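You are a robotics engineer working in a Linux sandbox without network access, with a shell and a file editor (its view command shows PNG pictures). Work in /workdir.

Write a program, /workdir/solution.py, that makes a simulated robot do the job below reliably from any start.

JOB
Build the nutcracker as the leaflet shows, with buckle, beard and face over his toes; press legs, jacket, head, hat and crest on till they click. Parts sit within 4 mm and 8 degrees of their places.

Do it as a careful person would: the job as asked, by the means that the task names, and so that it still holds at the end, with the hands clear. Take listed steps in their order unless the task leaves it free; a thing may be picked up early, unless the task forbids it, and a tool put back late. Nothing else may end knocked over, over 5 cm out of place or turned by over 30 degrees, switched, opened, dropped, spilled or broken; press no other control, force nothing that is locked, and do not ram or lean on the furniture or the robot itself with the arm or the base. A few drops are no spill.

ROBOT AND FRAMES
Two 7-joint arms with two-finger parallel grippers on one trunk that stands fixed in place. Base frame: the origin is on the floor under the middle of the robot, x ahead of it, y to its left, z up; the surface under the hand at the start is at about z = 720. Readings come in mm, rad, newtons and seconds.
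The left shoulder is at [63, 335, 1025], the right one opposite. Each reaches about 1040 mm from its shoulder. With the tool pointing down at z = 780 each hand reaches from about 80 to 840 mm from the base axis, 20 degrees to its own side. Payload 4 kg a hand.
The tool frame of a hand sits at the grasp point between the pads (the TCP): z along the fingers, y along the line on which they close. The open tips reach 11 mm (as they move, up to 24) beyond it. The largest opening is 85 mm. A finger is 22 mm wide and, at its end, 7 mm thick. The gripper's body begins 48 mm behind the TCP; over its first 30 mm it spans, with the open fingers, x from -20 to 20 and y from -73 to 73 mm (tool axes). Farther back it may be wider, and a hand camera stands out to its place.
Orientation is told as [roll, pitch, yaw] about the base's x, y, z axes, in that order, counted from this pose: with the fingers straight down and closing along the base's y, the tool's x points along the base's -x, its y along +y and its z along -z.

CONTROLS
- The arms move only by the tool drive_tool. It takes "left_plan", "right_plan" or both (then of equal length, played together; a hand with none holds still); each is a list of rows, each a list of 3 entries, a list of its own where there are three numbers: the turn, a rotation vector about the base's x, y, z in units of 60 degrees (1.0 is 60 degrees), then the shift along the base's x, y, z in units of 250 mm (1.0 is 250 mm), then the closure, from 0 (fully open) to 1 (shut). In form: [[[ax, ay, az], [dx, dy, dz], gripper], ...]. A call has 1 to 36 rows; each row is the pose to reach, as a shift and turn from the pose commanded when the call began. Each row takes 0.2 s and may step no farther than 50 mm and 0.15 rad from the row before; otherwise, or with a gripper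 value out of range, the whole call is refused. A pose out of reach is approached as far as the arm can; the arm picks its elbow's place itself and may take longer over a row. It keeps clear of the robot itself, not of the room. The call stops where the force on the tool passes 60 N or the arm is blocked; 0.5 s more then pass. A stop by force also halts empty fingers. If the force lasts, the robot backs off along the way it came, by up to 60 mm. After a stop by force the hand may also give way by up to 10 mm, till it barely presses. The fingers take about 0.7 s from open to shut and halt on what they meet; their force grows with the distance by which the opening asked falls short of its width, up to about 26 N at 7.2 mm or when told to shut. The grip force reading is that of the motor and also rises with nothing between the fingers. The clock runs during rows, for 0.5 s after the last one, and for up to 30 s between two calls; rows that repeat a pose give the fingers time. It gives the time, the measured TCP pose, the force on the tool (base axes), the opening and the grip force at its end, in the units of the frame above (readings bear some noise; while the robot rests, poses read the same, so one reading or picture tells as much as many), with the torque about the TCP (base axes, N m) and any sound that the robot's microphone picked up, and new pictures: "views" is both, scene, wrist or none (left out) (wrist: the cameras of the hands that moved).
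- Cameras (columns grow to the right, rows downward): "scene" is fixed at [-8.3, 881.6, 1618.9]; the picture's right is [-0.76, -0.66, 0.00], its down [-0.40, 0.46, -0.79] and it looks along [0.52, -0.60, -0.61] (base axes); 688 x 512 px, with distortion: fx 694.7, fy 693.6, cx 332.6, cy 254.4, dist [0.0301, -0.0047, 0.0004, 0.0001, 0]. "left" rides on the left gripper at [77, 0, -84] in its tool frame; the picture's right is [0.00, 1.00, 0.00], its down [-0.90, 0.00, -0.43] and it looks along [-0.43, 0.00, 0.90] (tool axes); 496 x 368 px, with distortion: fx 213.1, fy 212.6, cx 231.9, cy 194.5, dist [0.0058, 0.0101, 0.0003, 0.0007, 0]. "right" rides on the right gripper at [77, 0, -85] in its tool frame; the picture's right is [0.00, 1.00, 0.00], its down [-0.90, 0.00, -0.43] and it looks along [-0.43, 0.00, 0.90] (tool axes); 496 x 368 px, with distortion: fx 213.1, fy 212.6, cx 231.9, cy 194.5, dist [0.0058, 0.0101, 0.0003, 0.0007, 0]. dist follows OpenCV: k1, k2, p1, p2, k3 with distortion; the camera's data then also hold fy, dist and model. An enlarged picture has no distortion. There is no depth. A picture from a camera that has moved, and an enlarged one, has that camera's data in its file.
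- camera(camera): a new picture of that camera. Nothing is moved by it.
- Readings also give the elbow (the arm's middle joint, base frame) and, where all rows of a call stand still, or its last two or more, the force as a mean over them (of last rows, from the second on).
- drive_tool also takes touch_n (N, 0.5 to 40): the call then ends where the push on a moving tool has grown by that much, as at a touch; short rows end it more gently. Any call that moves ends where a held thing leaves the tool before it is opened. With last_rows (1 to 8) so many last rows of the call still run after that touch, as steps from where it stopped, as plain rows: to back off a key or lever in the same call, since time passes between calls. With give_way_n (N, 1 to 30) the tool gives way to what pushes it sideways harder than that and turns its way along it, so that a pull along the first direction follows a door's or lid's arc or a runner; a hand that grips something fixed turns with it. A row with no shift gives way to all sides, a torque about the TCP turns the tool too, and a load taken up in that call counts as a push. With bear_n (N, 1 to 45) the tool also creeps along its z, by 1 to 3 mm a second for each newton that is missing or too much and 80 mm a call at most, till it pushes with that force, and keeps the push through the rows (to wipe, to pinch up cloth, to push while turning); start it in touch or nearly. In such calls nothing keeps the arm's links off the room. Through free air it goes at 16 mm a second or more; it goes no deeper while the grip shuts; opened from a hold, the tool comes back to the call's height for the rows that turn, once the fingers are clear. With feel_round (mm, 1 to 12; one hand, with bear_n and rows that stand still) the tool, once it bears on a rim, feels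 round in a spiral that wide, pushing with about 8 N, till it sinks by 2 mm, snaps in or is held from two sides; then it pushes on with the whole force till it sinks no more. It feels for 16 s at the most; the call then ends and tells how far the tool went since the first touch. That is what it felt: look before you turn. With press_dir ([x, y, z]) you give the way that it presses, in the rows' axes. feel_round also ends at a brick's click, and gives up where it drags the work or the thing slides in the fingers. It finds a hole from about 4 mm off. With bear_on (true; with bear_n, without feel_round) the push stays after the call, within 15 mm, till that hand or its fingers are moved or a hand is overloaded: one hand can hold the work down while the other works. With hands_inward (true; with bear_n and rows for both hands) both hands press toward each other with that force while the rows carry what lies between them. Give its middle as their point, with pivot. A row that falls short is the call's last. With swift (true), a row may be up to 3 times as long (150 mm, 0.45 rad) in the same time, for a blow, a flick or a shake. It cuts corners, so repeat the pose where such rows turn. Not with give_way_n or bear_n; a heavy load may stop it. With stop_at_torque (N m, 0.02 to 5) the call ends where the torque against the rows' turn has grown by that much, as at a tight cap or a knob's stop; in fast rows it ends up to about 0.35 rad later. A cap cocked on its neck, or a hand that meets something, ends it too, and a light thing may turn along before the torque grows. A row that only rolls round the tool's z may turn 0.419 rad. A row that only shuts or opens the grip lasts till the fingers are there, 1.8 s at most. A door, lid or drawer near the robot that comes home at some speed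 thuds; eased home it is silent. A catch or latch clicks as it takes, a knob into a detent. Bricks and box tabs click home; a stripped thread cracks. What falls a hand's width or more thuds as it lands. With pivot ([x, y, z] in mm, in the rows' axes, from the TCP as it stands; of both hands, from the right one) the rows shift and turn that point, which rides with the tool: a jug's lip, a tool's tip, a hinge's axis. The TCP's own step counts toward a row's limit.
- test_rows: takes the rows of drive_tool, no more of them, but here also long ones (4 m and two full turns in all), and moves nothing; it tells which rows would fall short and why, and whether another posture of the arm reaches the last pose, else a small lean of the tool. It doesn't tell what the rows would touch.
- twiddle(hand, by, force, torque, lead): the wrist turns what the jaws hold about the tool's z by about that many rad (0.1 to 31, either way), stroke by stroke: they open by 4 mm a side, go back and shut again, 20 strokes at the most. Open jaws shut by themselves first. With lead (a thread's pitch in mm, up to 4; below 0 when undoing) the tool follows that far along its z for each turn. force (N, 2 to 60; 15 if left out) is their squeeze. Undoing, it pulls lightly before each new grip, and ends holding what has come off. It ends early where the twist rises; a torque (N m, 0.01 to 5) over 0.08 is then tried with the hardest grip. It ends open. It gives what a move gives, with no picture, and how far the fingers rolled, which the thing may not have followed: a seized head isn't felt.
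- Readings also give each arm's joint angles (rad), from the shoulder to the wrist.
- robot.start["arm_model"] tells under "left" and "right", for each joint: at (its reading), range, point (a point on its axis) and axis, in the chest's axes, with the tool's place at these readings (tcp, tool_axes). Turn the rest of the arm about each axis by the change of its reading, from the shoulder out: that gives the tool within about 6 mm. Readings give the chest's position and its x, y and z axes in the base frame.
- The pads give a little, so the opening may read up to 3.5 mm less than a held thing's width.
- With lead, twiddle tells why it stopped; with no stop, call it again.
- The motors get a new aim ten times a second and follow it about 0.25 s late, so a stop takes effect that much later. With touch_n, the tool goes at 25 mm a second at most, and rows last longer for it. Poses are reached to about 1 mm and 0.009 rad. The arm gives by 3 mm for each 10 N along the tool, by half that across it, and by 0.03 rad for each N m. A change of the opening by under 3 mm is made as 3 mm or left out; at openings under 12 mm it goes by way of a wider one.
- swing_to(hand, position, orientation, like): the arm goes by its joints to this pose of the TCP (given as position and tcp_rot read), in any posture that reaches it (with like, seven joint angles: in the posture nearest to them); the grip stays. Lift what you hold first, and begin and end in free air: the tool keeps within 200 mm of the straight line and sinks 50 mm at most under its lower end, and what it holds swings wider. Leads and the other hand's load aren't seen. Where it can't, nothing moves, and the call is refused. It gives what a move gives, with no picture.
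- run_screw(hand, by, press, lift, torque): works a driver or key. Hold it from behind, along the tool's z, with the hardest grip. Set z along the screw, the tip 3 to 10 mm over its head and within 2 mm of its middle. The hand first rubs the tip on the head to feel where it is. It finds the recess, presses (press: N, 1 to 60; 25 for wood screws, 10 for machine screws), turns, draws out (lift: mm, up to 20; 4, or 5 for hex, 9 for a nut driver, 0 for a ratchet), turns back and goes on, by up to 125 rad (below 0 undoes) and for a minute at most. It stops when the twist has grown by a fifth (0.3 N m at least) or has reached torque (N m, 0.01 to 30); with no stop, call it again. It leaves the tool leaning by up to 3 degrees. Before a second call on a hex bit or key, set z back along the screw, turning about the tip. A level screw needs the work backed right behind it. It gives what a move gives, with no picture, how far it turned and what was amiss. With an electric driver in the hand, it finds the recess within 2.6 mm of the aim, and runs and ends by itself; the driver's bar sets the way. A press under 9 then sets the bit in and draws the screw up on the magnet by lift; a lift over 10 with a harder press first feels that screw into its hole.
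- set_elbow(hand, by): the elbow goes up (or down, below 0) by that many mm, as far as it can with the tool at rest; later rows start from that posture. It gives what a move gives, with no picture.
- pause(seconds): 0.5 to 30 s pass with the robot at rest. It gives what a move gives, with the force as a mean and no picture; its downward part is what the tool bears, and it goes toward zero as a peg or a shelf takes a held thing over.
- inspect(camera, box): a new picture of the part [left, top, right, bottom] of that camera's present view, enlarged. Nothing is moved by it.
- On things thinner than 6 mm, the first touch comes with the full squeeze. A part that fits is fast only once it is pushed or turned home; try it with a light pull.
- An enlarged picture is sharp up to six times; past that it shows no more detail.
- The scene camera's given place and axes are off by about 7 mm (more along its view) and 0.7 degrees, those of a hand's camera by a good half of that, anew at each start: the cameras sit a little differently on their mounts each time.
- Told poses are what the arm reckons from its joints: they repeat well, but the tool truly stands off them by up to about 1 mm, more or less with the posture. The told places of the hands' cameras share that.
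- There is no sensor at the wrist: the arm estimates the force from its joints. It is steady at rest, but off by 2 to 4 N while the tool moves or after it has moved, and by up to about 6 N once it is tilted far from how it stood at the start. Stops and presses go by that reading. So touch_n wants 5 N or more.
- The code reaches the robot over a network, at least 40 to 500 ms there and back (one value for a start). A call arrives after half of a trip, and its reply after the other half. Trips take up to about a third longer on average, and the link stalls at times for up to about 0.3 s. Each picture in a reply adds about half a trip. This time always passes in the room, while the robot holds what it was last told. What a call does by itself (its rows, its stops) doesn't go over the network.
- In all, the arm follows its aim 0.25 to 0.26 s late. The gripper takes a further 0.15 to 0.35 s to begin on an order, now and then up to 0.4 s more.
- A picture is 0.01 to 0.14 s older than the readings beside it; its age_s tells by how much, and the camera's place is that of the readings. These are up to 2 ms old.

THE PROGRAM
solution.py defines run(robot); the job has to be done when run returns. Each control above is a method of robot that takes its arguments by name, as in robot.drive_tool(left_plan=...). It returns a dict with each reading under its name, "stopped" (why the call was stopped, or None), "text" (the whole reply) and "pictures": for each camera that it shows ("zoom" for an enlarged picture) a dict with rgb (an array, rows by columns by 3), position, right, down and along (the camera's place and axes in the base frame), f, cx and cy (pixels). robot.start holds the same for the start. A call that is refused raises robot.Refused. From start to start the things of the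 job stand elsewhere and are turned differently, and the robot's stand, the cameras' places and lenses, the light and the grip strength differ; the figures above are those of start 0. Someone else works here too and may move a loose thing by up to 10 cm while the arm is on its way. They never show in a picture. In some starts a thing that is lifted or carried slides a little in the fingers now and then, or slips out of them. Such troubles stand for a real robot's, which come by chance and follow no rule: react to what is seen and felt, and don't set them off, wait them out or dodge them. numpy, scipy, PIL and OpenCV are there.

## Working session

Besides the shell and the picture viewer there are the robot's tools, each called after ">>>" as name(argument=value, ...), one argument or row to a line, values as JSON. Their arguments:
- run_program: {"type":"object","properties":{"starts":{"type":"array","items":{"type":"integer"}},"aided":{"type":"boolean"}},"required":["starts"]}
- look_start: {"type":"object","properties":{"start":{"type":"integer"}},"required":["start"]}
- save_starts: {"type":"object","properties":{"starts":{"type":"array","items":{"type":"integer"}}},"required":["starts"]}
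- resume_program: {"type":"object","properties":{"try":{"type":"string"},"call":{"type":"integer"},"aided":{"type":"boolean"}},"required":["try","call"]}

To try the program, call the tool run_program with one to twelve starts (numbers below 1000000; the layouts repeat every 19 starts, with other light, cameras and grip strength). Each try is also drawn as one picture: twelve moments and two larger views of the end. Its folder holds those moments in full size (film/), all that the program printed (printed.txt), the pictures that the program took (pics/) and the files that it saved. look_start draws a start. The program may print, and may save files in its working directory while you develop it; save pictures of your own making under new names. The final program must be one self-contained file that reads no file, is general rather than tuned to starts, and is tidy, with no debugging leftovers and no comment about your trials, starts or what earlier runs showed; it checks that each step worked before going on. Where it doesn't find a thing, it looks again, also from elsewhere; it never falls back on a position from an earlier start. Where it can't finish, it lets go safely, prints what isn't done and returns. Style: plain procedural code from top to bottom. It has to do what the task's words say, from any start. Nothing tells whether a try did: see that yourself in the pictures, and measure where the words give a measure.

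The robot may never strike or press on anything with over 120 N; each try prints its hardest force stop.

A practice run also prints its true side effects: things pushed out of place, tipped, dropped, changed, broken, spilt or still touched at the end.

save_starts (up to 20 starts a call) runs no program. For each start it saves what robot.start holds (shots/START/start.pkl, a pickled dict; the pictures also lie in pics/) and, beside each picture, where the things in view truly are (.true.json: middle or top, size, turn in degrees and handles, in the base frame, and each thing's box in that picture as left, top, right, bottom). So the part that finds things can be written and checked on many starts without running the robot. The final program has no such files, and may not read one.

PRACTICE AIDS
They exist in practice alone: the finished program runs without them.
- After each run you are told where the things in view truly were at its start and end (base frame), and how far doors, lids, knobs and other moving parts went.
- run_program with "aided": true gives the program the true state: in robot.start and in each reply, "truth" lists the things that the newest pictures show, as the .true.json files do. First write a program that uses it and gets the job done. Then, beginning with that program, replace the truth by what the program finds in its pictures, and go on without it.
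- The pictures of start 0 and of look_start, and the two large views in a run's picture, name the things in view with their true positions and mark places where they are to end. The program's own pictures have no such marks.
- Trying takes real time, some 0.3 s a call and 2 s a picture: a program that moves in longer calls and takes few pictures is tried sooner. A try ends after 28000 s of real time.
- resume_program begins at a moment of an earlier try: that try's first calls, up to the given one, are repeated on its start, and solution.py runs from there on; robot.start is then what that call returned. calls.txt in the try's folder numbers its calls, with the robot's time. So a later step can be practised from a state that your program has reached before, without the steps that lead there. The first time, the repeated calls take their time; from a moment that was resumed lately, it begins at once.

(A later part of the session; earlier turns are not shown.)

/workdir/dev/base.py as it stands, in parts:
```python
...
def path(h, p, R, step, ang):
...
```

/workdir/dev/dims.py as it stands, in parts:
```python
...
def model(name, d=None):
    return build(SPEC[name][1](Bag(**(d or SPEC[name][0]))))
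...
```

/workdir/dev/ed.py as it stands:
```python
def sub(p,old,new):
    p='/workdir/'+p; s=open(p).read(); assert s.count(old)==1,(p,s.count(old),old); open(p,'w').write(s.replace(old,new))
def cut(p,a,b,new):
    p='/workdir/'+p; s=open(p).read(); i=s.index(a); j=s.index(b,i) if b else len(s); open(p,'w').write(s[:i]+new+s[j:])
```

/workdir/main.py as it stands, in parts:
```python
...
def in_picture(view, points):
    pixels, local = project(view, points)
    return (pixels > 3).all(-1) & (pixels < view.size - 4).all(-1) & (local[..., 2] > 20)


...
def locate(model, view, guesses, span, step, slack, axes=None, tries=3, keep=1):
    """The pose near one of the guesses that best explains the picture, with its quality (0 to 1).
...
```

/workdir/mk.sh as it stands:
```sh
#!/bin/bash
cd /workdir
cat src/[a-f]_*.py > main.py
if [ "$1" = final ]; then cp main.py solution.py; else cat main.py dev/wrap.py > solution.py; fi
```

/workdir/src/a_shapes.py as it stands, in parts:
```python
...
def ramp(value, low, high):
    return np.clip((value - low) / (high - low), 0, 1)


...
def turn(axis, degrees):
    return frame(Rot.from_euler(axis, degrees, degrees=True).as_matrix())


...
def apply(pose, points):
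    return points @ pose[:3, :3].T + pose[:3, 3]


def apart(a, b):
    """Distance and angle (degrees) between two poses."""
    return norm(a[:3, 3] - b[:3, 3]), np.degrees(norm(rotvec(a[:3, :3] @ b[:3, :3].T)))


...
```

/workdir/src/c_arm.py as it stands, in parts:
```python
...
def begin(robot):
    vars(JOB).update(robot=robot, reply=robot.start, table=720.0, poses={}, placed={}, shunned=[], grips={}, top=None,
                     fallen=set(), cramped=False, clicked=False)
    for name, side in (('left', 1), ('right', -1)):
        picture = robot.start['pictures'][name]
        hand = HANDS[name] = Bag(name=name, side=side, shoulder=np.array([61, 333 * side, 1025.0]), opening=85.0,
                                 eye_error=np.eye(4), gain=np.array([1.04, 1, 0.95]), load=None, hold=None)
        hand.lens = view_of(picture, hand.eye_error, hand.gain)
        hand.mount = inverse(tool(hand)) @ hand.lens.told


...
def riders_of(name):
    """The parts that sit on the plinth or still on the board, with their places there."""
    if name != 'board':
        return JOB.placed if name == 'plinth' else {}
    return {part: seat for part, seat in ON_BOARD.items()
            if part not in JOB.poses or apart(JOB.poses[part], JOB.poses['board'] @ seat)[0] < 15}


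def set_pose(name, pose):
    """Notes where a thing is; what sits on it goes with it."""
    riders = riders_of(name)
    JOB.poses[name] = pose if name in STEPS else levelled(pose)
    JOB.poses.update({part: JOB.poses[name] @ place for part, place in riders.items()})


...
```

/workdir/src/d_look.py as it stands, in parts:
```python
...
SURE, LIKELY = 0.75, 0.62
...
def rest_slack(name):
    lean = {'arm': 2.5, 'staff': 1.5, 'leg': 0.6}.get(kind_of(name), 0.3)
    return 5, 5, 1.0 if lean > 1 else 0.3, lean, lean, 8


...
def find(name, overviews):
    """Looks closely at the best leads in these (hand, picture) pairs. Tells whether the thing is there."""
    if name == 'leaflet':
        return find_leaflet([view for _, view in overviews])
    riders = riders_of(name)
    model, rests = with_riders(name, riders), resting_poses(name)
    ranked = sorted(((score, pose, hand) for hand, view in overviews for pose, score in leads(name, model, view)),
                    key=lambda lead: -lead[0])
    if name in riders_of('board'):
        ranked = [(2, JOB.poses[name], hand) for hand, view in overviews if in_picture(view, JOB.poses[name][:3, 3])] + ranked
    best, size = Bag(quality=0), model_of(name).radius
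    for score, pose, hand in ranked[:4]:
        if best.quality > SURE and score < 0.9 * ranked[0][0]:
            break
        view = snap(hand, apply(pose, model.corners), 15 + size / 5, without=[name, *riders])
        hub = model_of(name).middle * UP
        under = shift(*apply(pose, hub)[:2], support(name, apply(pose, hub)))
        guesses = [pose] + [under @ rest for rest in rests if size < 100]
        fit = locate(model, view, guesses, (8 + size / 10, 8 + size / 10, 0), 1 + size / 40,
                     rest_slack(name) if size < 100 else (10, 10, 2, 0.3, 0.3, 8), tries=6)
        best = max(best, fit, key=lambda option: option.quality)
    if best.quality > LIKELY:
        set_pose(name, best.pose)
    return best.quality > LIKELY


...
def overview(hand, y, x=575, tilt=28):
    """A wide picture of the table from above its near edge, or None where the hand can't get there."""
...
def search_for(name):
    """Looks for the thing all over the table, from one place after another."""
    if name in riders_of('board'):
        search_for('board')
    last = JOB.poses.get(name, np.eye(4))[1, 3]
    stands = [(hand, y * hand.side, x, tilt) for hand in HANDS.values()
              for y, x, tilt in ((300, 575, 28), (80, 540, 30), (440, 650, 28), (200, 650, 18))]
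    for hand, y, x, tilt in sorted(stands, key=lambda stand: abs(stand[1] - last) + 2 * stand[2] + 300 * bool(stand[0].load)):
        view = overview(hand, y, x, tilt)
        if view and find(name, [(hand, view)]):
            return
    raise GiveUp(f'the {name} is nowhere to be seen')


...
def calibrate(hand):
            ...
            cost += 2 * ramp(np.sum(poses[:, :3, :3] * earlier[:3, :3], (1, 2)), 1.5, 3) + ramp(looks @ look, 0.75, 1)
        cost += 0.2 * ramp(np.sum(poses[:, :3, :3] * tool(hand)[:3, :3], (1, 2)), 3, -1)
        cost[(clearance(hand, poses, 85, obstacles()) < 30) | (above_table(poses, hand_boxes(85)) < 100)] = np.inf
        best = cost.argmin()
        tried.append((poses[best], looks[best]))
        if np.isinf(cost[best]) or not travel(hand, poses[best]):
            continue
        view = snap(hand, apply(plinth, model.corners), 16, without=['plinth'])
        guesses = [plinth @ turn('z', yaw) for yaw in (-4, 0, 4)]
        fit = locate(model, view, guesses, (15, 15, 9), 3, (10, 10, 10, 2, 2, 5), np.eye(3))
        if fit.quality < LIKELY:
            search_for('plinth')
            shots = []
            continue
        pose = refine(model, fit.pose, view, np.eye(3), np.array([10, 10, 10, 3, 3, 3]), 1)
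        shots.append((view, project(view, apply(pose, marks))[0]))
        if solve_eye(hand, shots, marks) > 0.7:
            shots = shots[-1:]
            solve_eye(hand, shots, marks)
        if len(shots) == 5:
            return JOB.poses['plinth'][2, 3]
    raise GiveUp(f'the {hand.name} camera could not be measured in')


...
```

View /tmp/a.png

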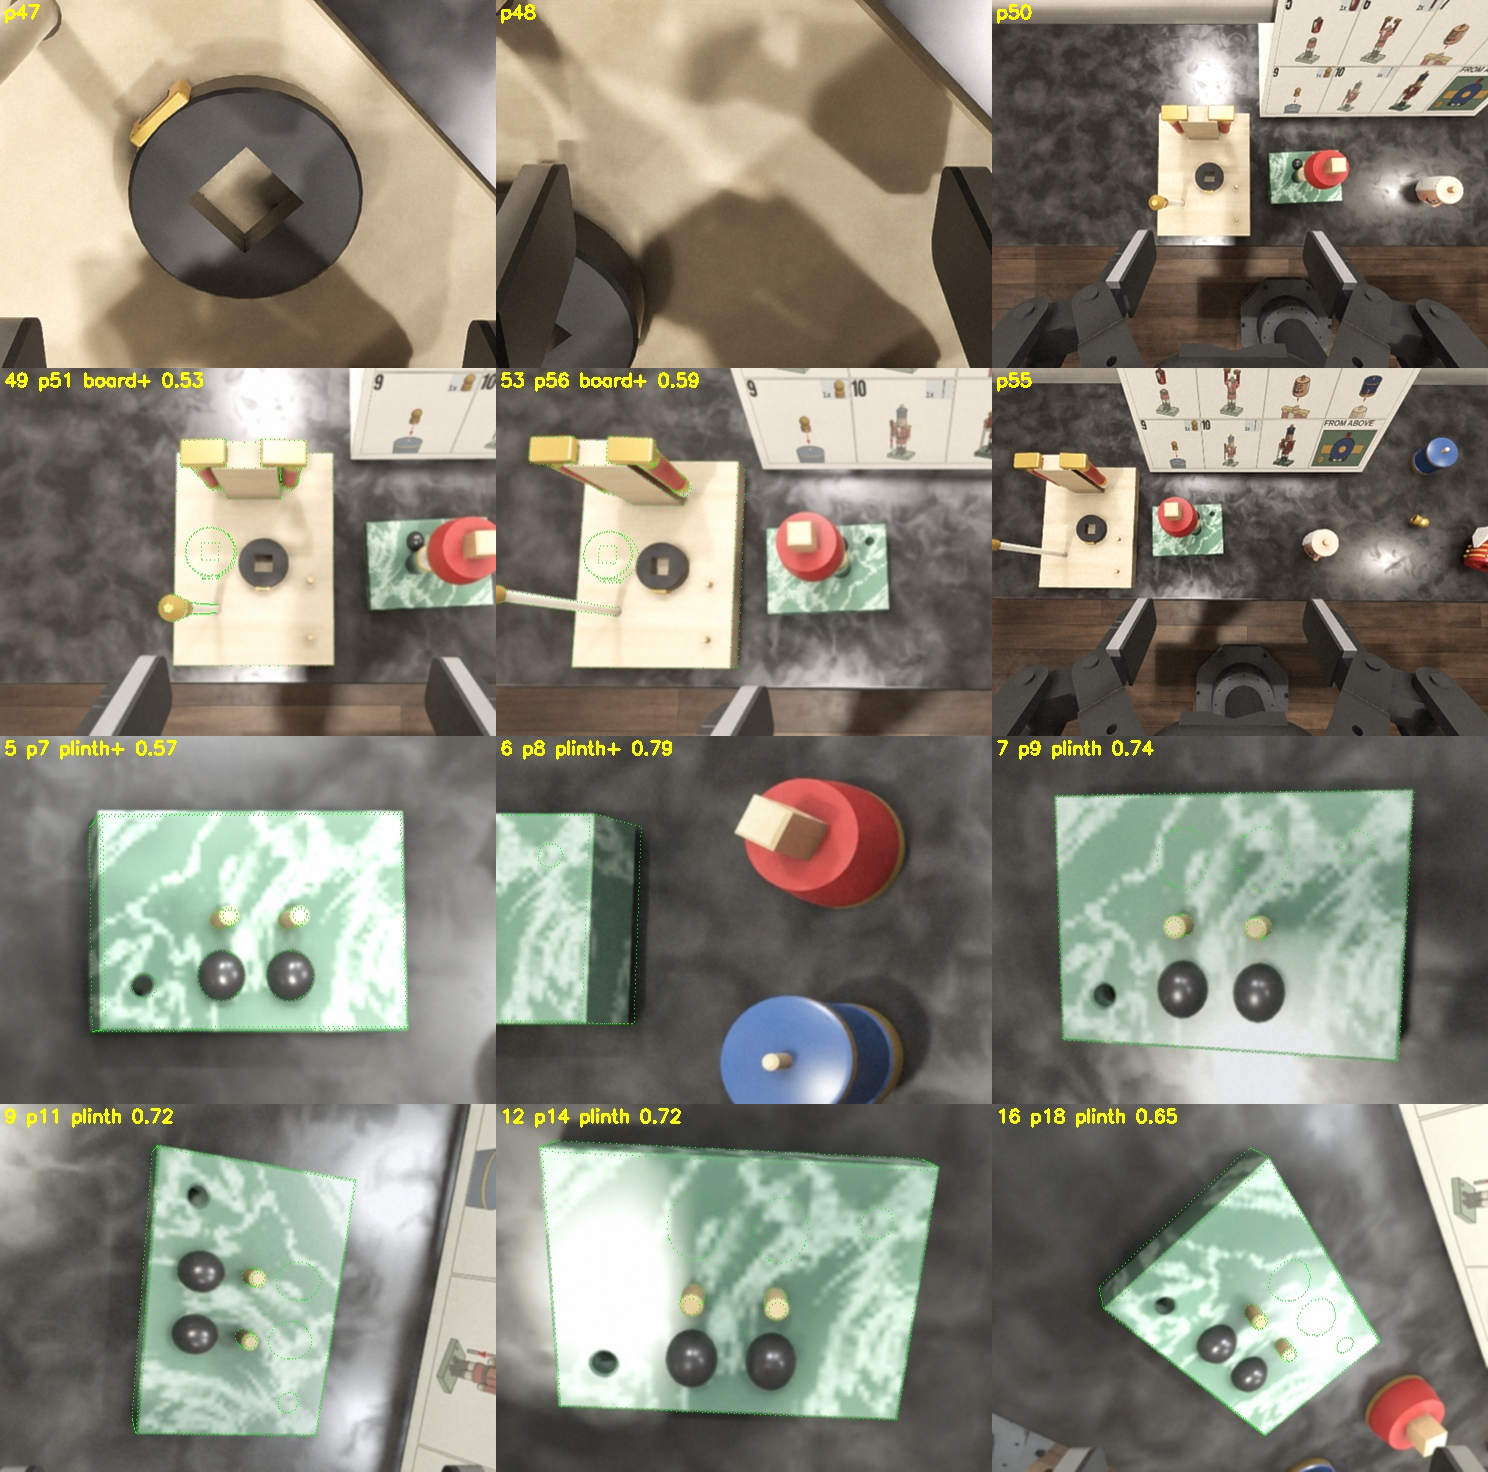

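```bash
cd /workdir && grep -n -A4 "^def levelled" src/a_shapes.py; python3 - <<'E'
import sys; sys.path.insert(0,'dev')
from ed import *
sub('src/d_look.py','''        fit = locate(model, view, guesses, (8 + size / 10, 8 + size / 10, 0), 1 + size / 40,
                     rest_slack(name) if size < 100 else (10, 10, 2, 0.3, 0.3, 8), tries=6)
''','''        slack = np.maximum(rest_slack(name) if size < 100 else (10, 10, 2, 0.3, 0.3, 8), hand.doubt * np.eye(6)[2])
        fit = locate(model, view, guesses, (8 + size / 10, 8 + size / 10, 0), 1 + size / 40, slack, tries=6)
        fit.quality *= ramp(in_picture(view, apply(fit.pose, model.skin)).mean(), 0, 0.8)
''')
sub('src/d_look.py','''    if name in riders_of('board'):
        search_for('board')
    last =''','''    last =''')
sub('src/d_look.py','''        view = overview(hand, y, x, tilt)
        if view and find(name, [(hand, view)]):
''','''        view = overview(hand, y, x, tilt)
        if view and name in riders_of('board'):
            find('board', [(hand, view)])
        if view and find(name, [(hand, view)]):
''')
sub('src/d_look.py','''        guesses = [plinth @ turn('z', yaw) for yaw in (-4, 0, 4)]
        fit = locate(model, view, guesses, (15, 15, 9), 3, (10, 10, 10, 2, 2, 5), np.eye(3))
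        if fit.quality < LIKELY:
            search_for('plinth')
            shots = []
            continue
''','''        guesses = [plinth @ turn('z', yaw) for yaw in (0, -4, 4, 180)]
        fit = locate(model, view, guesses, (15, 15, 9), 3, (10, 10, 10, 2, 2, 5), np.eye(3))
        if fit.quality < LIKELY:
            search_for('plinth')
            shots = []
            continue
        if apart(fit.pose, plinth)[1] > 90:
            set_pose('plinth', guesses[-1])
            shots = []
''')
sub('src/d_look.py','''        if len(shots) == 5:
''','''        if len(shots) == 5:
            hand.doubt = 0
''')
sub('src/c_arm.py','''eye_error=np.eye(4), gain''','''eye_error=np.eye(4), doubt=6, gain''')
E
./mk.sh; cat > dev/an.py <<'E'
"""Anomalies of runs."""
import sys,glob,re
for f in sorted(sum((glob.glob(f'/workdir/runs/{int(a):03d}_*/log.txt') for a in sys.argv[1:]),[])):
    out=[]; part='init'
    for l in open(f):
        m=re.search(r'> fit_part (.*)',l)
        if m: part=m.group(1).strip().replace(' ','')
        e=None
        for k,tag in (('put_on blocked','blocked'),('travel False','noroute'),('plan None','noplan'),('> push_down','push'),('holds_steady False','unsteady'),('> search_for','search'),('> start_over','over'),('slipped','slip'),('look_at_load False','noload'),('measure_figure None','nofig'),('look_at_place None','noplace'),('right False','amiss'),('REFUSED','refused'),('test:','test'),('thud','thud'),('. swing','swing'),('as far as','short'),('feel_round','feel')):
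            if k in l: e=tag
        if 'stopped' in l and 'as much as was asked' not in l: e='STOP'
        if "'touch_n': 10" in l and 'stopped' in l: e='bump'
        if e and not (part=='init' and e in('swing','test')):
            e=f'{part}:{e}' if not out or not out[-1][1]==part else e
            out.append((e,part))
    s=[]
    for e,_ in out:
        if s and s[-1].rstrip('+').split(':')[-1]==e: s[-1]+='+'
        else: s.append(e)
    print(f.split('/')[-2],' '.join(s)[:400])
E
python3 dev/an.py 31 34
```

```text
48:def levelled(pose):
49-    return shift(pose[:3, 3]) @ turn('z', np.degrees(np.arctan2(pose[1, 0], pose[0, 0])))
50-
51-
52-def spin(vector):
031_start11 skirt:blocked crest:thud noplace staff:noplace++
031_start12 skirt:blocked jacket:STOP noroute noload unsteady slip search arm1:blocked
031_start13 
031_start14 skirt:blocked hat:unsteady crest:STOP noroute slip search
031_start16 staff:noplace
031_start17 skirt:blocked
034_start114 head:STOP noroute noload unsteady slip search staff:noplan noplace
034_start115 init:search jacket:STOP noroute noload unsteady slip search noplan short noroute test+ swing staff:test feel blocked feel blocked feel blocked feel blocked noplan+ feel blocked feel blocked feel short blocked STOP short slip search test+++ feel blocked feel blocked feel blocked feel blocked feel blocked feel blocked feel blocked STOP noplace search bump
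034_start116 head:unsteady hat:STOP noroute slip search staff:STOP
034_start117 staff:noplace
034_start118 jacket:STOP noroute slip search+ STOP noroute noload unsteady slip search
034_start119 belt:search+
034_start120 init:search staff:noplan noroute noplan
034_start123 staff:noplace
034_start124 arm1:unsteady staff:feel blocked noplan feel blocked STOP
034_start125 init:search skirt:blocked belt:blocked head:test
034_start129 head:search
034_start132 skirt:blocked staff:noplace
```

```bash
cd /workdir && ls && ls dev && wc -l src/*.py main.py solution.py && cat mk.sh && ls dev/hook.py 2>&1
```

```text
dev
layouts.txt
main.py
mk.sh
pics
runs
shots
solution.py
src
start0
an.py
base.py
dims.py
ed.py
errs.py
fit1.py
fit2.pkl
fit2.py
flow_all.sh
geo.py
hk.sh
lay.py
leaflets.json
lg.sh
moved.py
pk.py
qs.py
replay.py
resume_hook.py
sheet.py
t.py
t_board.py
t_fall.py
t_flow.py
t_foot.py
t_hand.py
t_jit.py
t_leads.py
t_leaf2.py
t_leaflet.py
t_plan.py
t_state.py
truth.py
wrap.py
   199 src/a_shapes.py
   233 src/b_vision.py
   376 src/c_arm.py
   429 src/d_look.py
   208 src/e_plan.py
   354 src/f_steps.py
  1799 main.py
  1896 solution.py
  5494 total
#!/bin/bash
cd /workdir
cat src/[a-f]_*.py > main.py
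if [ "$1" = final ]; then cp main.py solution.py; else cat main.py dev/wrap.py > solution.py; fi
ls: cannot access 'dev/hook.py': No such file or directory
```

```bash
cd /workdir && ./mk.sh && cat src/a_shapes.py src/b_vision.py
```

```text
"""Builds the nutcracker: finds each part with the hand cameras, plans a grip for it and presses it on.

Lengths are in mm. A pose is a 4x4 matrix. A part's z is its upright axis and its front is -y.
"""
from contextlib import suppress
from itertools import product
from types import SimpleNamespace as Bag

import cv2
import numpy as np
from scipy.ndimage import maximum_filter, minimum_filter
from scipy.optimize import least_squares
from scipy.spatial import ConvexHull, Delaunay, cKDTree
from scipy.spatial.transform import Rotation as Rot

UP = np.array([0.0, 0.0, 1.0])
COLOURS = ['red', 'gold', 'wood', 'skin', 'blue', 'green', 'white', 'black']


# ---------------------------------------------------------------- poses

def norm(v):
    return np.linalg.norm(v, axis=-1)


def unit(v):
    return v / np.maximum(norm(v), 1e-9)[..., None]


def ramp(value, low, high):
    return np.clip((value - low) / (high - low), 0, 1)


def frame(rot=np.eye(3), at=(0, 0, 0)):
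    pose = np.eye(4)
    pose[:3, :3], pose[:3, 3] = rot, at
    return pose


def shift(*by):
    return frame(at=np.ravel(by))


def turn(axis, degrees):
    return frame(Rot.from_euler(axis, degrees, degrees=True).as_matrix())


def levelled(pose):
    return shift(pose[:3, 3]) @ turn('z', np.degrees(np.arctan2(pose[1, 0], pose[0, 0])))


def spin(vector):
    return Rot.from_rotvec(vector).as_matrix()


def rotvec(rot):
    return Rot.from_matrix(rot).as_rotvec()


def inverse(pose):
    return np.linalg.inv(pose)


def apply(pose, points):
    return points @ pose[:3, :3].T + pose[:3, 3]


def apart(a, b):
    """Distance and angle (degrees) between two poses."""
    return norm(a[:3, 3] - b[:3, 3]), np.degrees(norm(rotvec(a[:3, :3] @ b[:3, :3].T)))


# ---------------------------------------------------------------- shapes of the things

def turned(colour, *profile, at=(0, 0), sides=24, arc=None, oval=1.0):
    """A round piece, from rows of (radius, height)."""
    a = np.radians(np.linspace(*arc, sides) if arc else np.arange(sides) * 360 / sides)
    return colour, np.array([np.c_[at[0] + r * np.cos(a), at[1] + oval * r * np.sin(a), np.full(sides, z)]
                             for r, z in profile])


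def squared(colour, *profile, at=(0, 0)):
    """A four-sided piece, from rows of (half width, half depth, height[, shift along y])."""
    return colour, np.array([[(at[0] + i * x, at[1] + sum(off) + j * y, z)
                              for i, j in ((1, -1), (1, 1), (-1, 1), (-1, -1))] for x, y, z, *off in profile], float)


def pair(make, x):
    return [make(x), make(-x)]


SHAPES = {
    'leaflet': [squared('white', (210, 1.5, 0, 1.5), (210, 1.5, 265, 154.5)),
                squared('white', (210, 94, 0, 99), (210, 94, 3, 99))],
    'board': [squared('wood', (85, 115, 0), (85, 115, 20.5)),
              squared('wood', (28, 11.2, 20.5), (28, 11.2, 109.5), at=(0, 75))],
    'plinth': [squared('green', (65, 47, 0), (65, 47, 23), (64, 46, 24)),
               turned('hole', (5.5, 24), at=(-47, -28), sides=12),
               *pair(lambda x: turned('wood', (4, 24), (4, 35.8), (2.8, 37), at=(x, 0), sides=12), 14.5),
               *pair(lambda x: turned('black', (9.5, 24), (8.7, 28.6), (6.7, 32.7), (3.6, 35.2), (0.5, 36.2),
                                      at=(x, -24), sides=16, oval=1.16), 14.5)],
    'leg': [turned('black', (11.8, 0), (11.8, 6), (10.7, 13), (12.1, 36.6)),
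            turned('gold', (13, 36.6), (13, 41), (11.6, 42)), turned('white', (11.6, 42), (12.6, 68)),
            turned('wood', (4, 68), (4, 77.5), (2.6, 79), sides=12), turned('hole', (5.3, 0), sides=12)],
    'skirt': [turned('gold', (29, 0), (29, 4.9), sides=32), turned('red', (29, 4.9), (28.6, 11), (25.1, 28), sides=32),
              squared('wood', (9, 9, 28), (9, 9, 49.5), (7.5, 7.5, 51))],
    'belt': [turned('black', (25.2, 0), (26, 0.8), (26, 10.2), (25.2, 11), sides=32),
             squared('hole', (9.3, 9.3, 11)), squared('hole', (10.3, 10.3, 0)),
             squared('gold', (7.9, 1.4, 0.5), (7.9, 1.4, 10.5), at=(0, -26.8))],
    'jacket': [turned('red', (24, 0), (25, 1), (28, 57), (27, 58), sides=32), turned('gold', (12.5, 58), (12.5, 66)),
               squared('wood', (7, 7, 66), (7, 7, 75.5), (5.5, 5.5, 77)), squared('hole', (10.4, 10.4, 0)),
               *pair(lambda x: squared('hole', (5.3, 6.3, 58), at=(x, 0)), 19.5),
               squared('red', (5, 3.6, 3, 38.5), (5, 3.6, 52, 29.4)),
               squared('white', (1, 3.3, 28.4, -26.8), (11, 3.3, 43.8, -28.8), (11, 3.3, 63.9, -28.8))],
    'arm': [squared('gold', (18.4, 10.4, 0), (18.9, 10.9, 1), (18.9, 10.9, 4.2), (18.6, 10.6, 5.2), (17.9, 9.9, 5.9),
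                    (16.9, 8.9, 6.2)),
            squared('wood', (3, 4, -12.5), (4, 5, -11.5), (4, 5, 0), at=(-13.3, 0)),
            turned('gold', (10.6, -7.4), (10.6, 0), at=(7.7, 0), sides=20),
            turned('red', (8.4, -58), (10.4, -7.4), at=(7.7, 0), sides=20),
            turned('gold', (9.1, -64), (9.1, -58), at=(7.7, 0), sides=20),
            turned('white', (3.5, -76), (7.6, -71), (6.5, -64), at=(7.7, 0), sides=12)],
    'head': [turned('white', (27.2, 2), (27.2, 21), (24.2, 40.7), sides=20, arc=(-15, 195)),
             turned('skin', (22.6, 0), (23.6, 1), (24, 41), (23, 42), sides=32),
             squared('skin', (3.6, 5.5, 18, -25.5), (1.5, 2, 31, -22)),
             turned('wood', (6, 42), (6, 51.5), (4.5, 53), sides=16), squared('hole', (8.3, 8.3, 0))],
    'hat': [turned('gold', (26, 0), (26, 7.6), sides=32), turned('blue', (26, 7.6), (25, 8.9), (27.4, 34.7), sides=32),
            turned('gold', (27.4, 34.7), (28.1, 38.9), sides=32), turned('blue', (28.1, 38.9), (27, 40), sides=32),
            turned('wood', (3.5, 40), (3.5, 47.8), (2.3, 49), sides=12), turned('hole', (7.2, 0), sides=16)],
    'crest': [turned('gold', (9, 0), (9, 9.4), (6.35, 12.3), (9, 15.7), (9.5, 20.4), (6.9, 25.2), (1.7, 28.3), sides=20),
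              turned('hole', (4.9, 0), sides=12)],
    'staff': [turned('white', (4.4, 0), (4.4, 137), sides=16),
              turned('gold', (6.9, 137), (6.9, 150), (4.1, 152), (9, 157.5), (9, 164), (3, 171), sides=16)],
    'tip': [turned('white', (3.7, 0), (4.4, 0.7), (4.4, 6), sides=16)],
}


def build(pieces, spacing):
    """Turns pieces into convex solids (for sight lines), points on their edges and coloured points on their skin."""
    solids, edges, skin = [], [], []
    for colour, rings in pieces:
        count, sides = rings.shape[:2]
        after = np.roll(rings, -1, 1)
        if colour == 'hole':
            out = UP if rings[0, 0, 2] > 0 else -UP
            edges += [(a, b, out, out, True) for a, b in zip(rings[0], after[0])]
            continue
        faces = unit(np.cross(after[1:] - rings[:-1], rings[1:] - after[:-1]))
        around = np.concatenate([np.tile(-UP, (1, sides, 1)), faces, np.tile(UP, (1, sides, 1))])
        for i, j in np.ndindex(count, sides):
            edges.append((rings[i, j], after[i, j], around[i, j], around[i + 1, j], around[i, j] @ around[i + 1, j] < 0.85))
        for i, j in np.ndindex(count - 1, sides):
            edges.append((rings[i, j], rings[i + 1, j], faces[i, j - 1], faces[i, j], sides == 4))
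        for i in range(count - 1):
            normals = np.vstack([faces[i], -UP, UP])
            solids.append(np.c_[normals, np.sum(normals * np.vstack([rings[i], rings[i, 0], rings[i + 1, 0]]), 1)])
        middles = np.repeat(rings[[0, -1]].mean(1, keepdims=True), sides, 1)
        low = np.concatenate([middles[:1], rings])
        high = np.concatenate([rings, middles[1:]])
        corners = np.array([low, np.roll(low, -1, 1), np.roll(high, -1, 1), high]).reshape(4, -1, 3)
        for a, b, c in (corners[[0, 1, 2]], corners[[0, 2, 3]]):
            area = norm(np.cross(b - a, c - a)) / 2
            skin.append(np.c_[a, b, c, around.reshape(-1, 3), area, np.full(len(a), COLOURS.index(colour))])
    rows = []
    for a, b, left, right, sharp in edges:
        steps = int(norm(b - a) / spacing * 1.5 + 0.75)
        rows += [np.r_[a + (b - a) * (i + 0.5) / steps, unit(b - a), left, right, sharp] for i in range(steps)]
    rows, skin = np.array(rows), np.vstack(skin)
    area = np.cumsum(skin[:, 12])
    marks = np.arange(0.5, area[-1] / spacing ** 2)
    skin = skin[np.searchsorted(area, marks * spacing ** 2)]
    u, v = np.sqrt(marks * 0.7548777 % 1)[:, None], (marks * 0.5698403 % 1)[:, None]
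    points = (1 - u) * skin[:, :3] + u * (1 - v) * skin[:, 3:6] + u * v * skin[:, 6:9]
    outer = ~inside(solids, points + 0.3 * skin[:, 9:12])
    corners = np.vstack([rings.reshape(-1, 3) for _, rings in pieces])
    return Bag(solids=solids, edge=rows[:, :3], along=rows[:, 3:6], left=rows[:, 6:9], right=rows[:, 9:12],
               sharp=rows[:, 12] > 0, skin=points[outer], normal=skin[outer, 9:12], colour=skin[outer, 13].astype(int),
               corners=corners, middle=(corners.min(0) + corners.max(0)) / 2,
               radius=norm(corners.max(0) - corners.min(0)) / 2)


def inside(solids, points):
    return np.any([(points @ planes[:, :3].T < planes[:, 3]).all(1) for planes in solids], 0)


def hidden(solids, points, eye):
    """Which of the points have one of the solids between them and the eye."""
    rays = unit(eye - points)
    start = points + 0.4 * rays
    out = np.zeros(len(points), bool)
    for planes in solids:
        rate = rays @ planes[:, :3].T
        meet = (planes[:, 3] - 0.03 - start @ planes[:, :3].T) / np.where(np.abs(rate) < 1e-9, 1e-9, rate)
        enter = np.where(rate < 0, meet, 0).max(1).clip(0)
        out |= enter < np.minimum(np.where(rate >= 0, meet, 1e4).min(1), norm(eye - points))
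    return out


SPACING = {'leaflet': 12, 'board': 5, 'plinth': 3, 'crest': 1.3, 'tip': 1}
MODELS = {kind: build(pieces, SPACING.get(kind, 2)) for kind, pieces in SHAPES.items()}


def merged(members):
    """One model from several, given as (model, pose) pairs."""
    whole = Bag(solids=[solid for model, pose in members for solid in moved_solids(model.solids, pose)])
    for key in ('edge', 'skin', 'corners'):
        setattr(whole, key, np.vstack([apply(pose, getattr(model, key)) for model, pose in members]))
    for key in ('along', 'left', 'right', 'normal'):
        setattr(whole, key, np.vstack([getattr(model, key) @ pose[:3, :3].T for model, pose in members]))
    for key in ('sharp', 'colour'):
        setattr(whole, key, np.concatenate([getattr(model, key) for model, _ in members]))
    whole.middle = (whole.corners.min(0) + whole.corners.max(0)) / 2
    return whole


def moved_solids(solids, pose):
    turned_normals = [planes[:, :3] @ pose[:3, :3].T for planes in solids]
    return [np.c_[normals, planes[:, 3] + normals @ pose[:3, 3]] for normals, planes in zip(turned_normals, solids)]


def firm_pieces(kind):
    """The pieces that bear on things; the head's hair gives."""
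    return SHAPES[kind][kind == 'head':]


def lying(kind, roll):
    """The poses in which a part can lie along x on the plane z = 0, rolled by so many degrees; the most level first."""
    model, corners = MODELS[kind], np.vstack([rings.reshape(-1, 3) for _, rings in firm_pieces(kind)])
    pitches = np.arange(-20, 80, 0.5)
    poses = [turn('y', 90 + pitch) @ turn('z', roll) for pitch in pitches]
    heights = np.array([-apply(pose, corners - model.skin.mean(0))[:, 2].min() for pose in poses])
    steady = [i for i in np.flatnonzero(heights == minimum_filter(heights, 25)) if 0 < i < len(poses) - 1]
    return [shift(*-apply(poses[i], model.middle * UP)[:2], -apply(poses[i], corners)[:, 2].min()) @ poses[i]
            for i in sorted(steady, key=lambda i: abs(pitches[i]))]


# ---------------------------------------------------------------- fitting shapes to pictures

def likeness(rgb):
    """How well each pixel agrees with each of the COLOURS, from 0 to 1."""
    hue, sat, val = cv2.split(cv2.cvtColor(np.float32(rgb / 255), cv2.COLOR_RGB2HSV))
    hue = (hue + 60) % 360 - 60

    def band(a, b, c, d):
        return ramp(hue, a, b) * ramp(hue, d, c)

    return np.float32(np.dstack([
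        band(-35, -15, 10, 20) * ramp(sat, 0.15, 0.35),
        band(22, 32, 56, 72) * ramp(sat, 0.15, 0.42) * ramp(val, 0.08, 0.2),
        band(12, 25, 55, 80) * ramp(sat, 0.06, 0.16) * ramp(val, 0.15, 0.35),
        band(2, 12, 40, 60) * ramp(sat + 0.1 * ramp(val, 0.7, 0.95), 0.12, 0.22) * ramp(sat, 0.72, 0.55) * ramp(val, 0.1, 0.35),
        band(190, 210, 240, 265) * ramp(sat, 0.13, 0.3),
        band(75, 115, 175, 200) * ramp(sat, 0.04, 0.12),
        ramp(sat, 0.4, 0.2) * ramp(val, 0.1, 0.42),
        ramp(sat * val, 0.17, 0.07) * (1 - 0.5 * ramp(val, 0.35, 0.7))]))


def view_of(picture, eye_error, gain):
    axes = Rot.from_matrix(np.c_[picture['right'], picture['down'], picture['along']]).as_matrix()
    told = frame(axes, picture['position'])
    rgb = cv2.GaussianBlur(np.float32(picture['rgb']), (0, 0), 0.8)
    return Bag(told=told, pose=told @ eye_error, f=picture['f'], centre=np.array([picture['cx'], picture['cy']]),
               size=np.array(rgb.shape[1::-1]), rgb=rgb, tone=12 * np.sqrt(rgb + 6), like=likeness(rgb / gain), blockers=[])


def project(view, points):
    """Pixels of the points, and the points in the camera's frame."""
    local = (points - view.pose[:3, 3]) @ view.pose[:3, :3]
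    return view.centre + view.f * local[..., :2] / np.maximum(local[..., 2:], 1), local


def in_picture(view, points):
    pixels, local = project(view, points)
    return (pixels > 3).all(-1) & (pixels < view.size - 4).all(-1) & (local[..., 2] > 20)


def sample(image, pixels):
    where = np.float32(pixels).reshape(len(pixels), -1, 2)
    values = cv2.remap(image, where, None, cv2.INTER_LINEAR, borderMode=cv2.BORDER_REPLICATE)
    return values.reshape(pixels.shape[:-1] + image.shape[2:])


def visible(model, pose, view, most, whole=False):
    """The edge points and skin points that the camera sees; with whole, also those outside its picture or covered."""
    eye = apply(inverse(pose), view.pose[:3, 3])
    rays = unit(eye - model.edge)
    left, right = np.sum(rays * model.left, 1), np.sum(rays * model.right, 1)
    edges = np.flatnonzero((left * right < 0) | (model.sharp & (left > 0) & (right > 0)))
    edges = edges[::1 + len(model.edge) // (4 * most)]
    skin = np.arange(0, len(model.skin), 1 + len(model.skin) // (2 * most))
    facing = np.sum(unit(eye - model.skin[skin]) * model.normal[skin], 1)
    skin, facing = skin[facing > 0.2], facing[facing > 0.2]
    points = np.vstack([model.edge[edges], model.skin[skin]])
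    world = apply(pose, points)
    seen = np.ones(len(points), bool) if whole else in_picture(view, world)
    seen[seen] = ~hidden(model.solids, points[seen], eye)
    if not whole:
        seen[seen] = ~hidden(view.blockers, world[seen], view.pose[:3, 3])
    on_edge, on_skin = seen[:len(edges)], seen[len(edges):]
    edges, skin = edges[on_edge], skin[on_skin]
    share = np.bincount(model.colour, minlength=len(COLOURS))[model.colour[skin]] / len(model.colour)
    return Bag(edge=model.edge[edges], along=model.along[edges], length=norm(np.cross(rays[edges], model.along[edges])),
               skin=model.skin[skin], colour=model.colour[skin], area=facing[on_skin] * np.minimum(share ** -0.5, 4))


def edge_normals(view, seen, pose):
    pixels, local = project(view, apply(pose, seen.edge))
    tangent = unit(project(view, apply(pose, seen.edge + 0.1 * seen.along))[0] - pixels)
    return pixels, local, tangent, np.c_[-tangent[:, 1], tangent[:, 0]]


def match_edges(view, seen, pose, reach):
    """For each edge point: how many pixels off the nearest clear edge lies, how clear it is, and how the point
    moves across it per mm along the base's axes."""
    pixels, local, tangent, normal = edge_normals(view, seen, pose)
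    steps = np.arange(-np.ceil(reach) - 2, np.ceil(reach) + 2.1)
    strips = (pixels[:, None, None] + normal[:, None, None] * steps[:, None, None]
              + tangent[:, None, None] * np.array([[-2], [0], [2]]))
    profile = sample(view.tone, strips).mean(2)
    slope = norm(profile[:, 2:] - profile[:, :-2]) / 2
    before, peak, after = slope[:, :-2], slope[:, 1:-1], slope[:, 2:]
    worth = ((peak >= before) & (peak > after)) * peak / (peak + 4) * np.exp(-(steps[2:-2] / reach) ** 2)
    best = np.arange(len(worth)), worth.argmax(1)
    before, peak, after = before[best], peak[best], after[best]
    offset = steps[2:-2][best[1]] + np.clip(0.5 * (after - before) / np.maximum(2 * peak - before - after, 1e-6), -1, 1)
    rate = view.f / local[:, 2:] * np.c_[normal, -np.sum(normal * local[:, :2], 1) / local[:, 2]]
    return offset, ramp(peak, 1, 4.5) * (worth[best] > 0), rate @ view.pose[:3, :3].T


def pixel_size(view, point):
    return project(view, point)[1][2] / view.f


def refine(model, start, view, axes, slack, reach):
    """Pulls the model's edges onto the picture's. Slack tells how far it may shift along and turn about the axes."""
    pose, hub = start, model.middle * UP
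    mm = pixel_size(view, apply(pose, hub))
    to_axes = np.kron(np.eye(2), axes.T)
    stiffness = to_axes.T @ np.diag(1 / np.r_[slack[:3], np.radians(slack[3:])] ** 2) @ to_axes
    for count, span in enumerate(np.geomspace(max(reach / mm, 2), max(0.7 / mm, 1.8), 8)):
        if count % 3 == 0:
            seen = visible(model, pose, view, 700)
        if len(seen.edge) < 12:
            break
        offset, clear, rate = match_edges(view, seen, pose, span)
        centre = apply(pose, hub)
        jacobian = np.c_[rate, np.cross(apply(pose, seen.edge) - centre, rate)]
        weight = clear * seen.length / (1 + (offset / (0.4 * span)) ** 2)
        weight *= 60 / len(weight) / max(0.25 / mm, 0.4) ** 2
        drift = np.r_[apply(start, hub) - centre, rotvec(start[:3, :3] @ pose[:3, :3].T)]
        step = np.linalg.solve(jacobian.T @ (jacobian * weight[:, None]) + stiffness,
                               jacobian.T @ (weight * offset) + stiffness @ drift)
        pose = frame(spin(step[3:]), centre + step[:3]) @ shift(-centre) @ pose
    return pose


def evidence(model, pose, view):
    """Sums of (edges met, edges in sight, colours met, colours in sight)."""
    seen = visible(model, pose, view, 1500)
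    if min(len(seen.edge), len(seen.skin)) < 12:
        return np.array([0, 1, 0, 1.0])
    near = max(0.6 / pixel_size(view, apply(pose, model.middle)), 1.2)
    offset, clear, _ = match_edges(view, seen, pose, near)
    like = sample(view.like[..., :4], project(view, apply(pose, seen.skin))[0])
    like = np.c_[like, sample(view.like[..., 4:], project(view, apply(pose, seen.skin))[0])]
    return np.array([seen.length @ (clear * ramp(np.abs(offset), 1.6 * near, 0.6 * near)), seen.length.sum(),
                     seen.area @ like[np.arange(len(like)), seen.colour], seen.area.sum()])


def ranking(sums):
    """Scores rows of evidence against each other, so that explaining more of the picture counts."""
    return ((sums[..., 0] - 0.3 * sums[..., 1]) / sums[..., 1].max()
            + (sums[..., 2] - 0.35 * sums[..., 3]) / sums[..., 3].max())


def coarse_maps(view, shrink):
    """Small pictures: edge strength in 8 directions, then likeness to each colour, inside a neutral border."""
    size = tuple(np.maximum(view.size * shrink, 8).astype(int).tolist())
    small = cv2.resize(view.tone, size, interpolation=cv2.INTER_AREA)
    gx, gy = cv2.Sobel(small, -1, 1, 0) / 8, cv2.Sobel(small, -1, 0, 1) / 8
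    xx, xy, yy = (gx * gx).sum(2), (gx * gy).sum(2), (gy * gy).sum(2)
    strength, angle = ramp(np.sqrt(xx + yy), 1.5, 12) ** 0.7, np.arctan2(2 * xy, xx - yy)
    maps = [cv2.dilate(np.float32(strength * np.cos(angle - k * np.pi / 4).clip(0) ** 2), np.ones((2, 2))) for k in range(8)]
    maps = [cv2.GaussianBlur(m, (0, 0), 0.7) for m in maps]
    maps += [cv2.resize(like, size, interpolation=cv2.INTER_AREA) for like in cv2.split(view.like)]
    return np.pad(np.array(maps), ((0, 0), (1, 1), (1, 1)), constant_values=0.3), np.array(size)


def best_shifts(model, view, guesses, span, step, axes=None):
    """Slides each guess along the axes; gives its best pose and a rough score for each, the most promising first."""
    counts = [np.arange(-(reach // step), reach // step + 1) * step for reach in span]
    offsets = np.stack(np.meshgrid(*counts), -1).reshape(-1, 3) @ (np.eye(3) if axes is None else axes).T
    maps, size = coarse_maps(view, min(1, pixel_size(view, apply(guesses[0], model.middle)) / (0.6 * step)))
    slides = np.float32(offsets @ view.pose[:3, :3])
    poses, sums = [], []
    for guess in guesses:
        seen = visible(model, guess, view, 220, whole=True)
        normal = edge_normals(view, seen, guess)[3]
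        layer = np.r_[np.round(np.arctan2(normal[:, 1], normal[:, 0]) * 8 / np.pi).astype(int) % 8, 8 + seen.colour]
        local = np.float32(project(view, apply(guess, np.vstack([seen.edge, seen.skin])))[1])
        scale = np.float32(view.f) / np.maximum(local[:, 2, None] + slides[:, 2], 1)
        u, v = [np.clip(((local[:, k, None] + slides[:, k]) * scale + np.float32(view.centre[k] + 0.5))
                        * np.float32(size[k] / view.size[k]) + 1, 0, size[k] + 1).astype(int) for k in (0, 1)]
        values = maps[layer[:, None], v, u]
        edges, colours = seen.length @ values[:len(normal)], seen.area @ values[len(normal):]
        best = np.argmax(edges / (seen.length.sum() + 1) + colours / (seen.area.sum() + 1))
        poses.append(shift(offsets[best]) @ guess)
        sums.append([edges[best], seen.length.sum(), colours[best], seen.area.sum()])
    sums = np.array(sums) + 1e-6
    return [(poses[i], sums[i, 0] / sums[i, 1] + sums[i, 2] / sums[i, 3]) for i in np.argsort(-ranking(sums))]


def locate(model, view, guesses, span, step, slack, axes=None, tries=3, keep=1):
    """The pose near one of the guesses that best explains the picture, with its quality (0 to 1).

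    Span tells how far to search along each of the axes. With no axes the thing rests on a level top: then x runs
    along a lying thing, which is free to roll about it. So many first guesses as keep tells are also tried in place.
    """
    starts = []
    for pose, _ in best_shifts(model, view, guesses, span, step, axes):
        if len(starts) < tries and all(apart(pose, other)[1] > 3 * tries for other in starts):
            starts.append(pose)
    fits = []
    for pose in guesses[:keep] + starts:
        own_axes, own_slack = axes, np.array(slack, float)
        if axes is None:
            own_axes = turn('z', np.degrees(np.arctan2(pose[1, 2], pose[0, 2])))[:3, :3]
            own_slack[3] = 20 if abs(pose[2, 2]) < 0.7 else slack[3]
        fits.append(refine(model, pose, view, own_axes, own_slack, 1.5 * step))
    sums = np.array([evidence(model, pose, view) for pose in fits])
    best = (ranking(sums) + 0.02 * (np.arange(len(fits)) == 0)).argmax()
    edges, colours = sums[best, 0] / sums[best, 1], sums[best, 2] / sums[best, 3]
    return Bag(pose=fits[best], quality=edges ** 0.6 * max(colours, ramp(edges, 0.7, 1)) ** 0.4)
```

>>> run_program(
  starts=[115,119],
  aided=true,
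)

```text
start 115: the program ran to its end; ended at 839 s after 487 calls; force stops 0; side effects: none; picture: runs/035_start115/film.png
truly, at the start (base frame, mm): nutcracker plinth middle [658.0, 146.0, 738.0], turned -90.0 degrees; coat skirt middle [694.0, -16.0, 746.0], turned 64.0 degrees; buckled belt middle [664.0, 490.0, 746.0], turned -83.0 degrees; sleeved arm middle [744.0, 423.0, 795.0], turned -83.0 degrees; sleeved arm middle [736.0, 486.0, 795.0], turned 97.0 degrees; parade staff middle [606.0, 478.0, 810.0], turned -83.0 degrees; booted leg middle [588.0, 375.0, 780.0], turned -83.0 degrees; booted leg middle [648.0, 383.0, 780.0], turned -83.0 degrees; braided jacket middle [875.0, -240.0, 747.0], turned -23.0 degrees; painted head middle [595.0, -302.0, 746.0], turned 147.0 degrees; tall hat middle [594.0, -20.0, 744.0], turned 95.0 degrees; hat crest middle [759.0, -179.0, 729.0], turned -132.0 degrees; nutcracker parts board middle [665.0, 445.0, 775.0], turned -83.0 degrees; nutcracker leaflet middle [870.0, 72.0, 853.0], turned -90.0 degrees
truly, at the end (base frame, mm): nutcracker plinth middle [658.0, 146.0, 738.0], turned -90.0 degrees; coat skirt middle [658.0, 146.0, 838.0], turned 91.0 degrees; buckled belt middle [656.0, 146.0, 846.0], turned -89.0 degrees; sleeved arm middle [659.0, 114.0, 874.0], turned -89.0 degrees; sleeved arm middle [657.0, 178.0, 874.0], turned 91.0 degrees; parade staff middle [630.0, 193.0, 812.0], turned -59.0 degrees; booted leg middle [658.0, 132.0, 784.0], turned -150.0 degrees; booted leg middle [658.0, 161.0, 784.0], turned 59.0 degrees; braided jacket middle [662.0, 146.0, 890.0], turned -89.0 degrees; painted head middle [654.0, 146.0, 944.0], turned -89.0 degrees; tall hat middle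 [658.0, 146.0, 984.0], turned -154.0 degrees; hat crest middle [658.0, 146.0, 1014.0], turned -92.0 degrees; nutcracker parts board middle [665.0, 445.0, 775.0], turned -83.0 degrees
solution.py:1840: UserWarning: Gimbal lock detected. Setting third angle to zero since it is not possible to uniquely determine all angles.
  if show is not None: _log('=', name, show(r, *a, **k))
The arm 1 slipped out of the left hand.
The arm 1 slipped out of the right hand.
The nutcracker is built.

start 119: the program ran to its end; ended at 694 s after 398 calls; force stops 0; side effects: none; picture: runs/035_start119/film.png
truly, at the start (base frame, mm): nutcracker plinth middle [653.0, 155.0, 738.0], turned 93.0 degrees; coat skirt middle [707.0, -48.0, 746.0], turned -92.0 degrees; buckled belt middle [664.0, 387.0, 746.0], turned -90.0 degrees; sleeved arm middle [735.0, 311.0, 795.0], turned -90.0 degrees; sleeved arm middle [735.0, 374.0, 795.0], turned 90.0 degrees; parade staff middle [605.0, 383.0, 810.0], turned -90.0 degrees; booted leg middle [575.0, 283.0, 780.0], turned -90.0 degrees; booted leg middle [635.0, 282.0, 780.0], turned -90.0 degrees; braided jacket middle [621.0, -408.0, 747.0], turned -157.0 degrees; painted head middle [624.0, -92.0, 746.0], turned -108.0 degrees; tall hat middle [798.0, -313.0, 744.0], turned 137.0 degrees; hat crest middle [675.0, -292.0, 729.0], turned 64.0 degrees; nutcracker leaflet middle [872.0, 25.0, 853.0], turned -90.0 degrees; nutcracker parts board middle [660.0, 342.0, 775.0], turned -90.0 degrees
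truly, at the end (base frame, mm): nutcracker plinth middle [653.0, 155.0, 738.0], turned 93.0 degrees; coat skirt middle [653.0, 155.0, 838.0], turned -86.0 degrees; buckled belt middle [655.0, 155.0, 846.0], turned 94.0 degrees; sleeved arm middle [652.0, 186.0, 874.0], turned 94.0 degrees; sleeved arm middle [656.0, 123.0, 874.0], turned -86.0 degrees; parade staff middle [684.0, 109.0, 812.0], turned -87.0 degrees; booted leg middle [653.0, 169.0, 784.0], turned -178.0 degrees; booted leg middle [654.0, 140.0, 784.0], turned -86.0 degrees; braided jacket middle [649.0, 154.0, 890.0], turned 94.0 degrees; painted head middle [657.0, 155.0, 944.0], turned 94.0 degrees; tall hat middle [654.0, 155.0, 984.0], turned -114.0 degrees; hat crest middle [654.0, 155.0, 1013.0], turned -84.0 degrees; nutcracker parts board middle [660.0, 342.0, 775.0], turned -90.0 degrees
The nutcracker is built.
```

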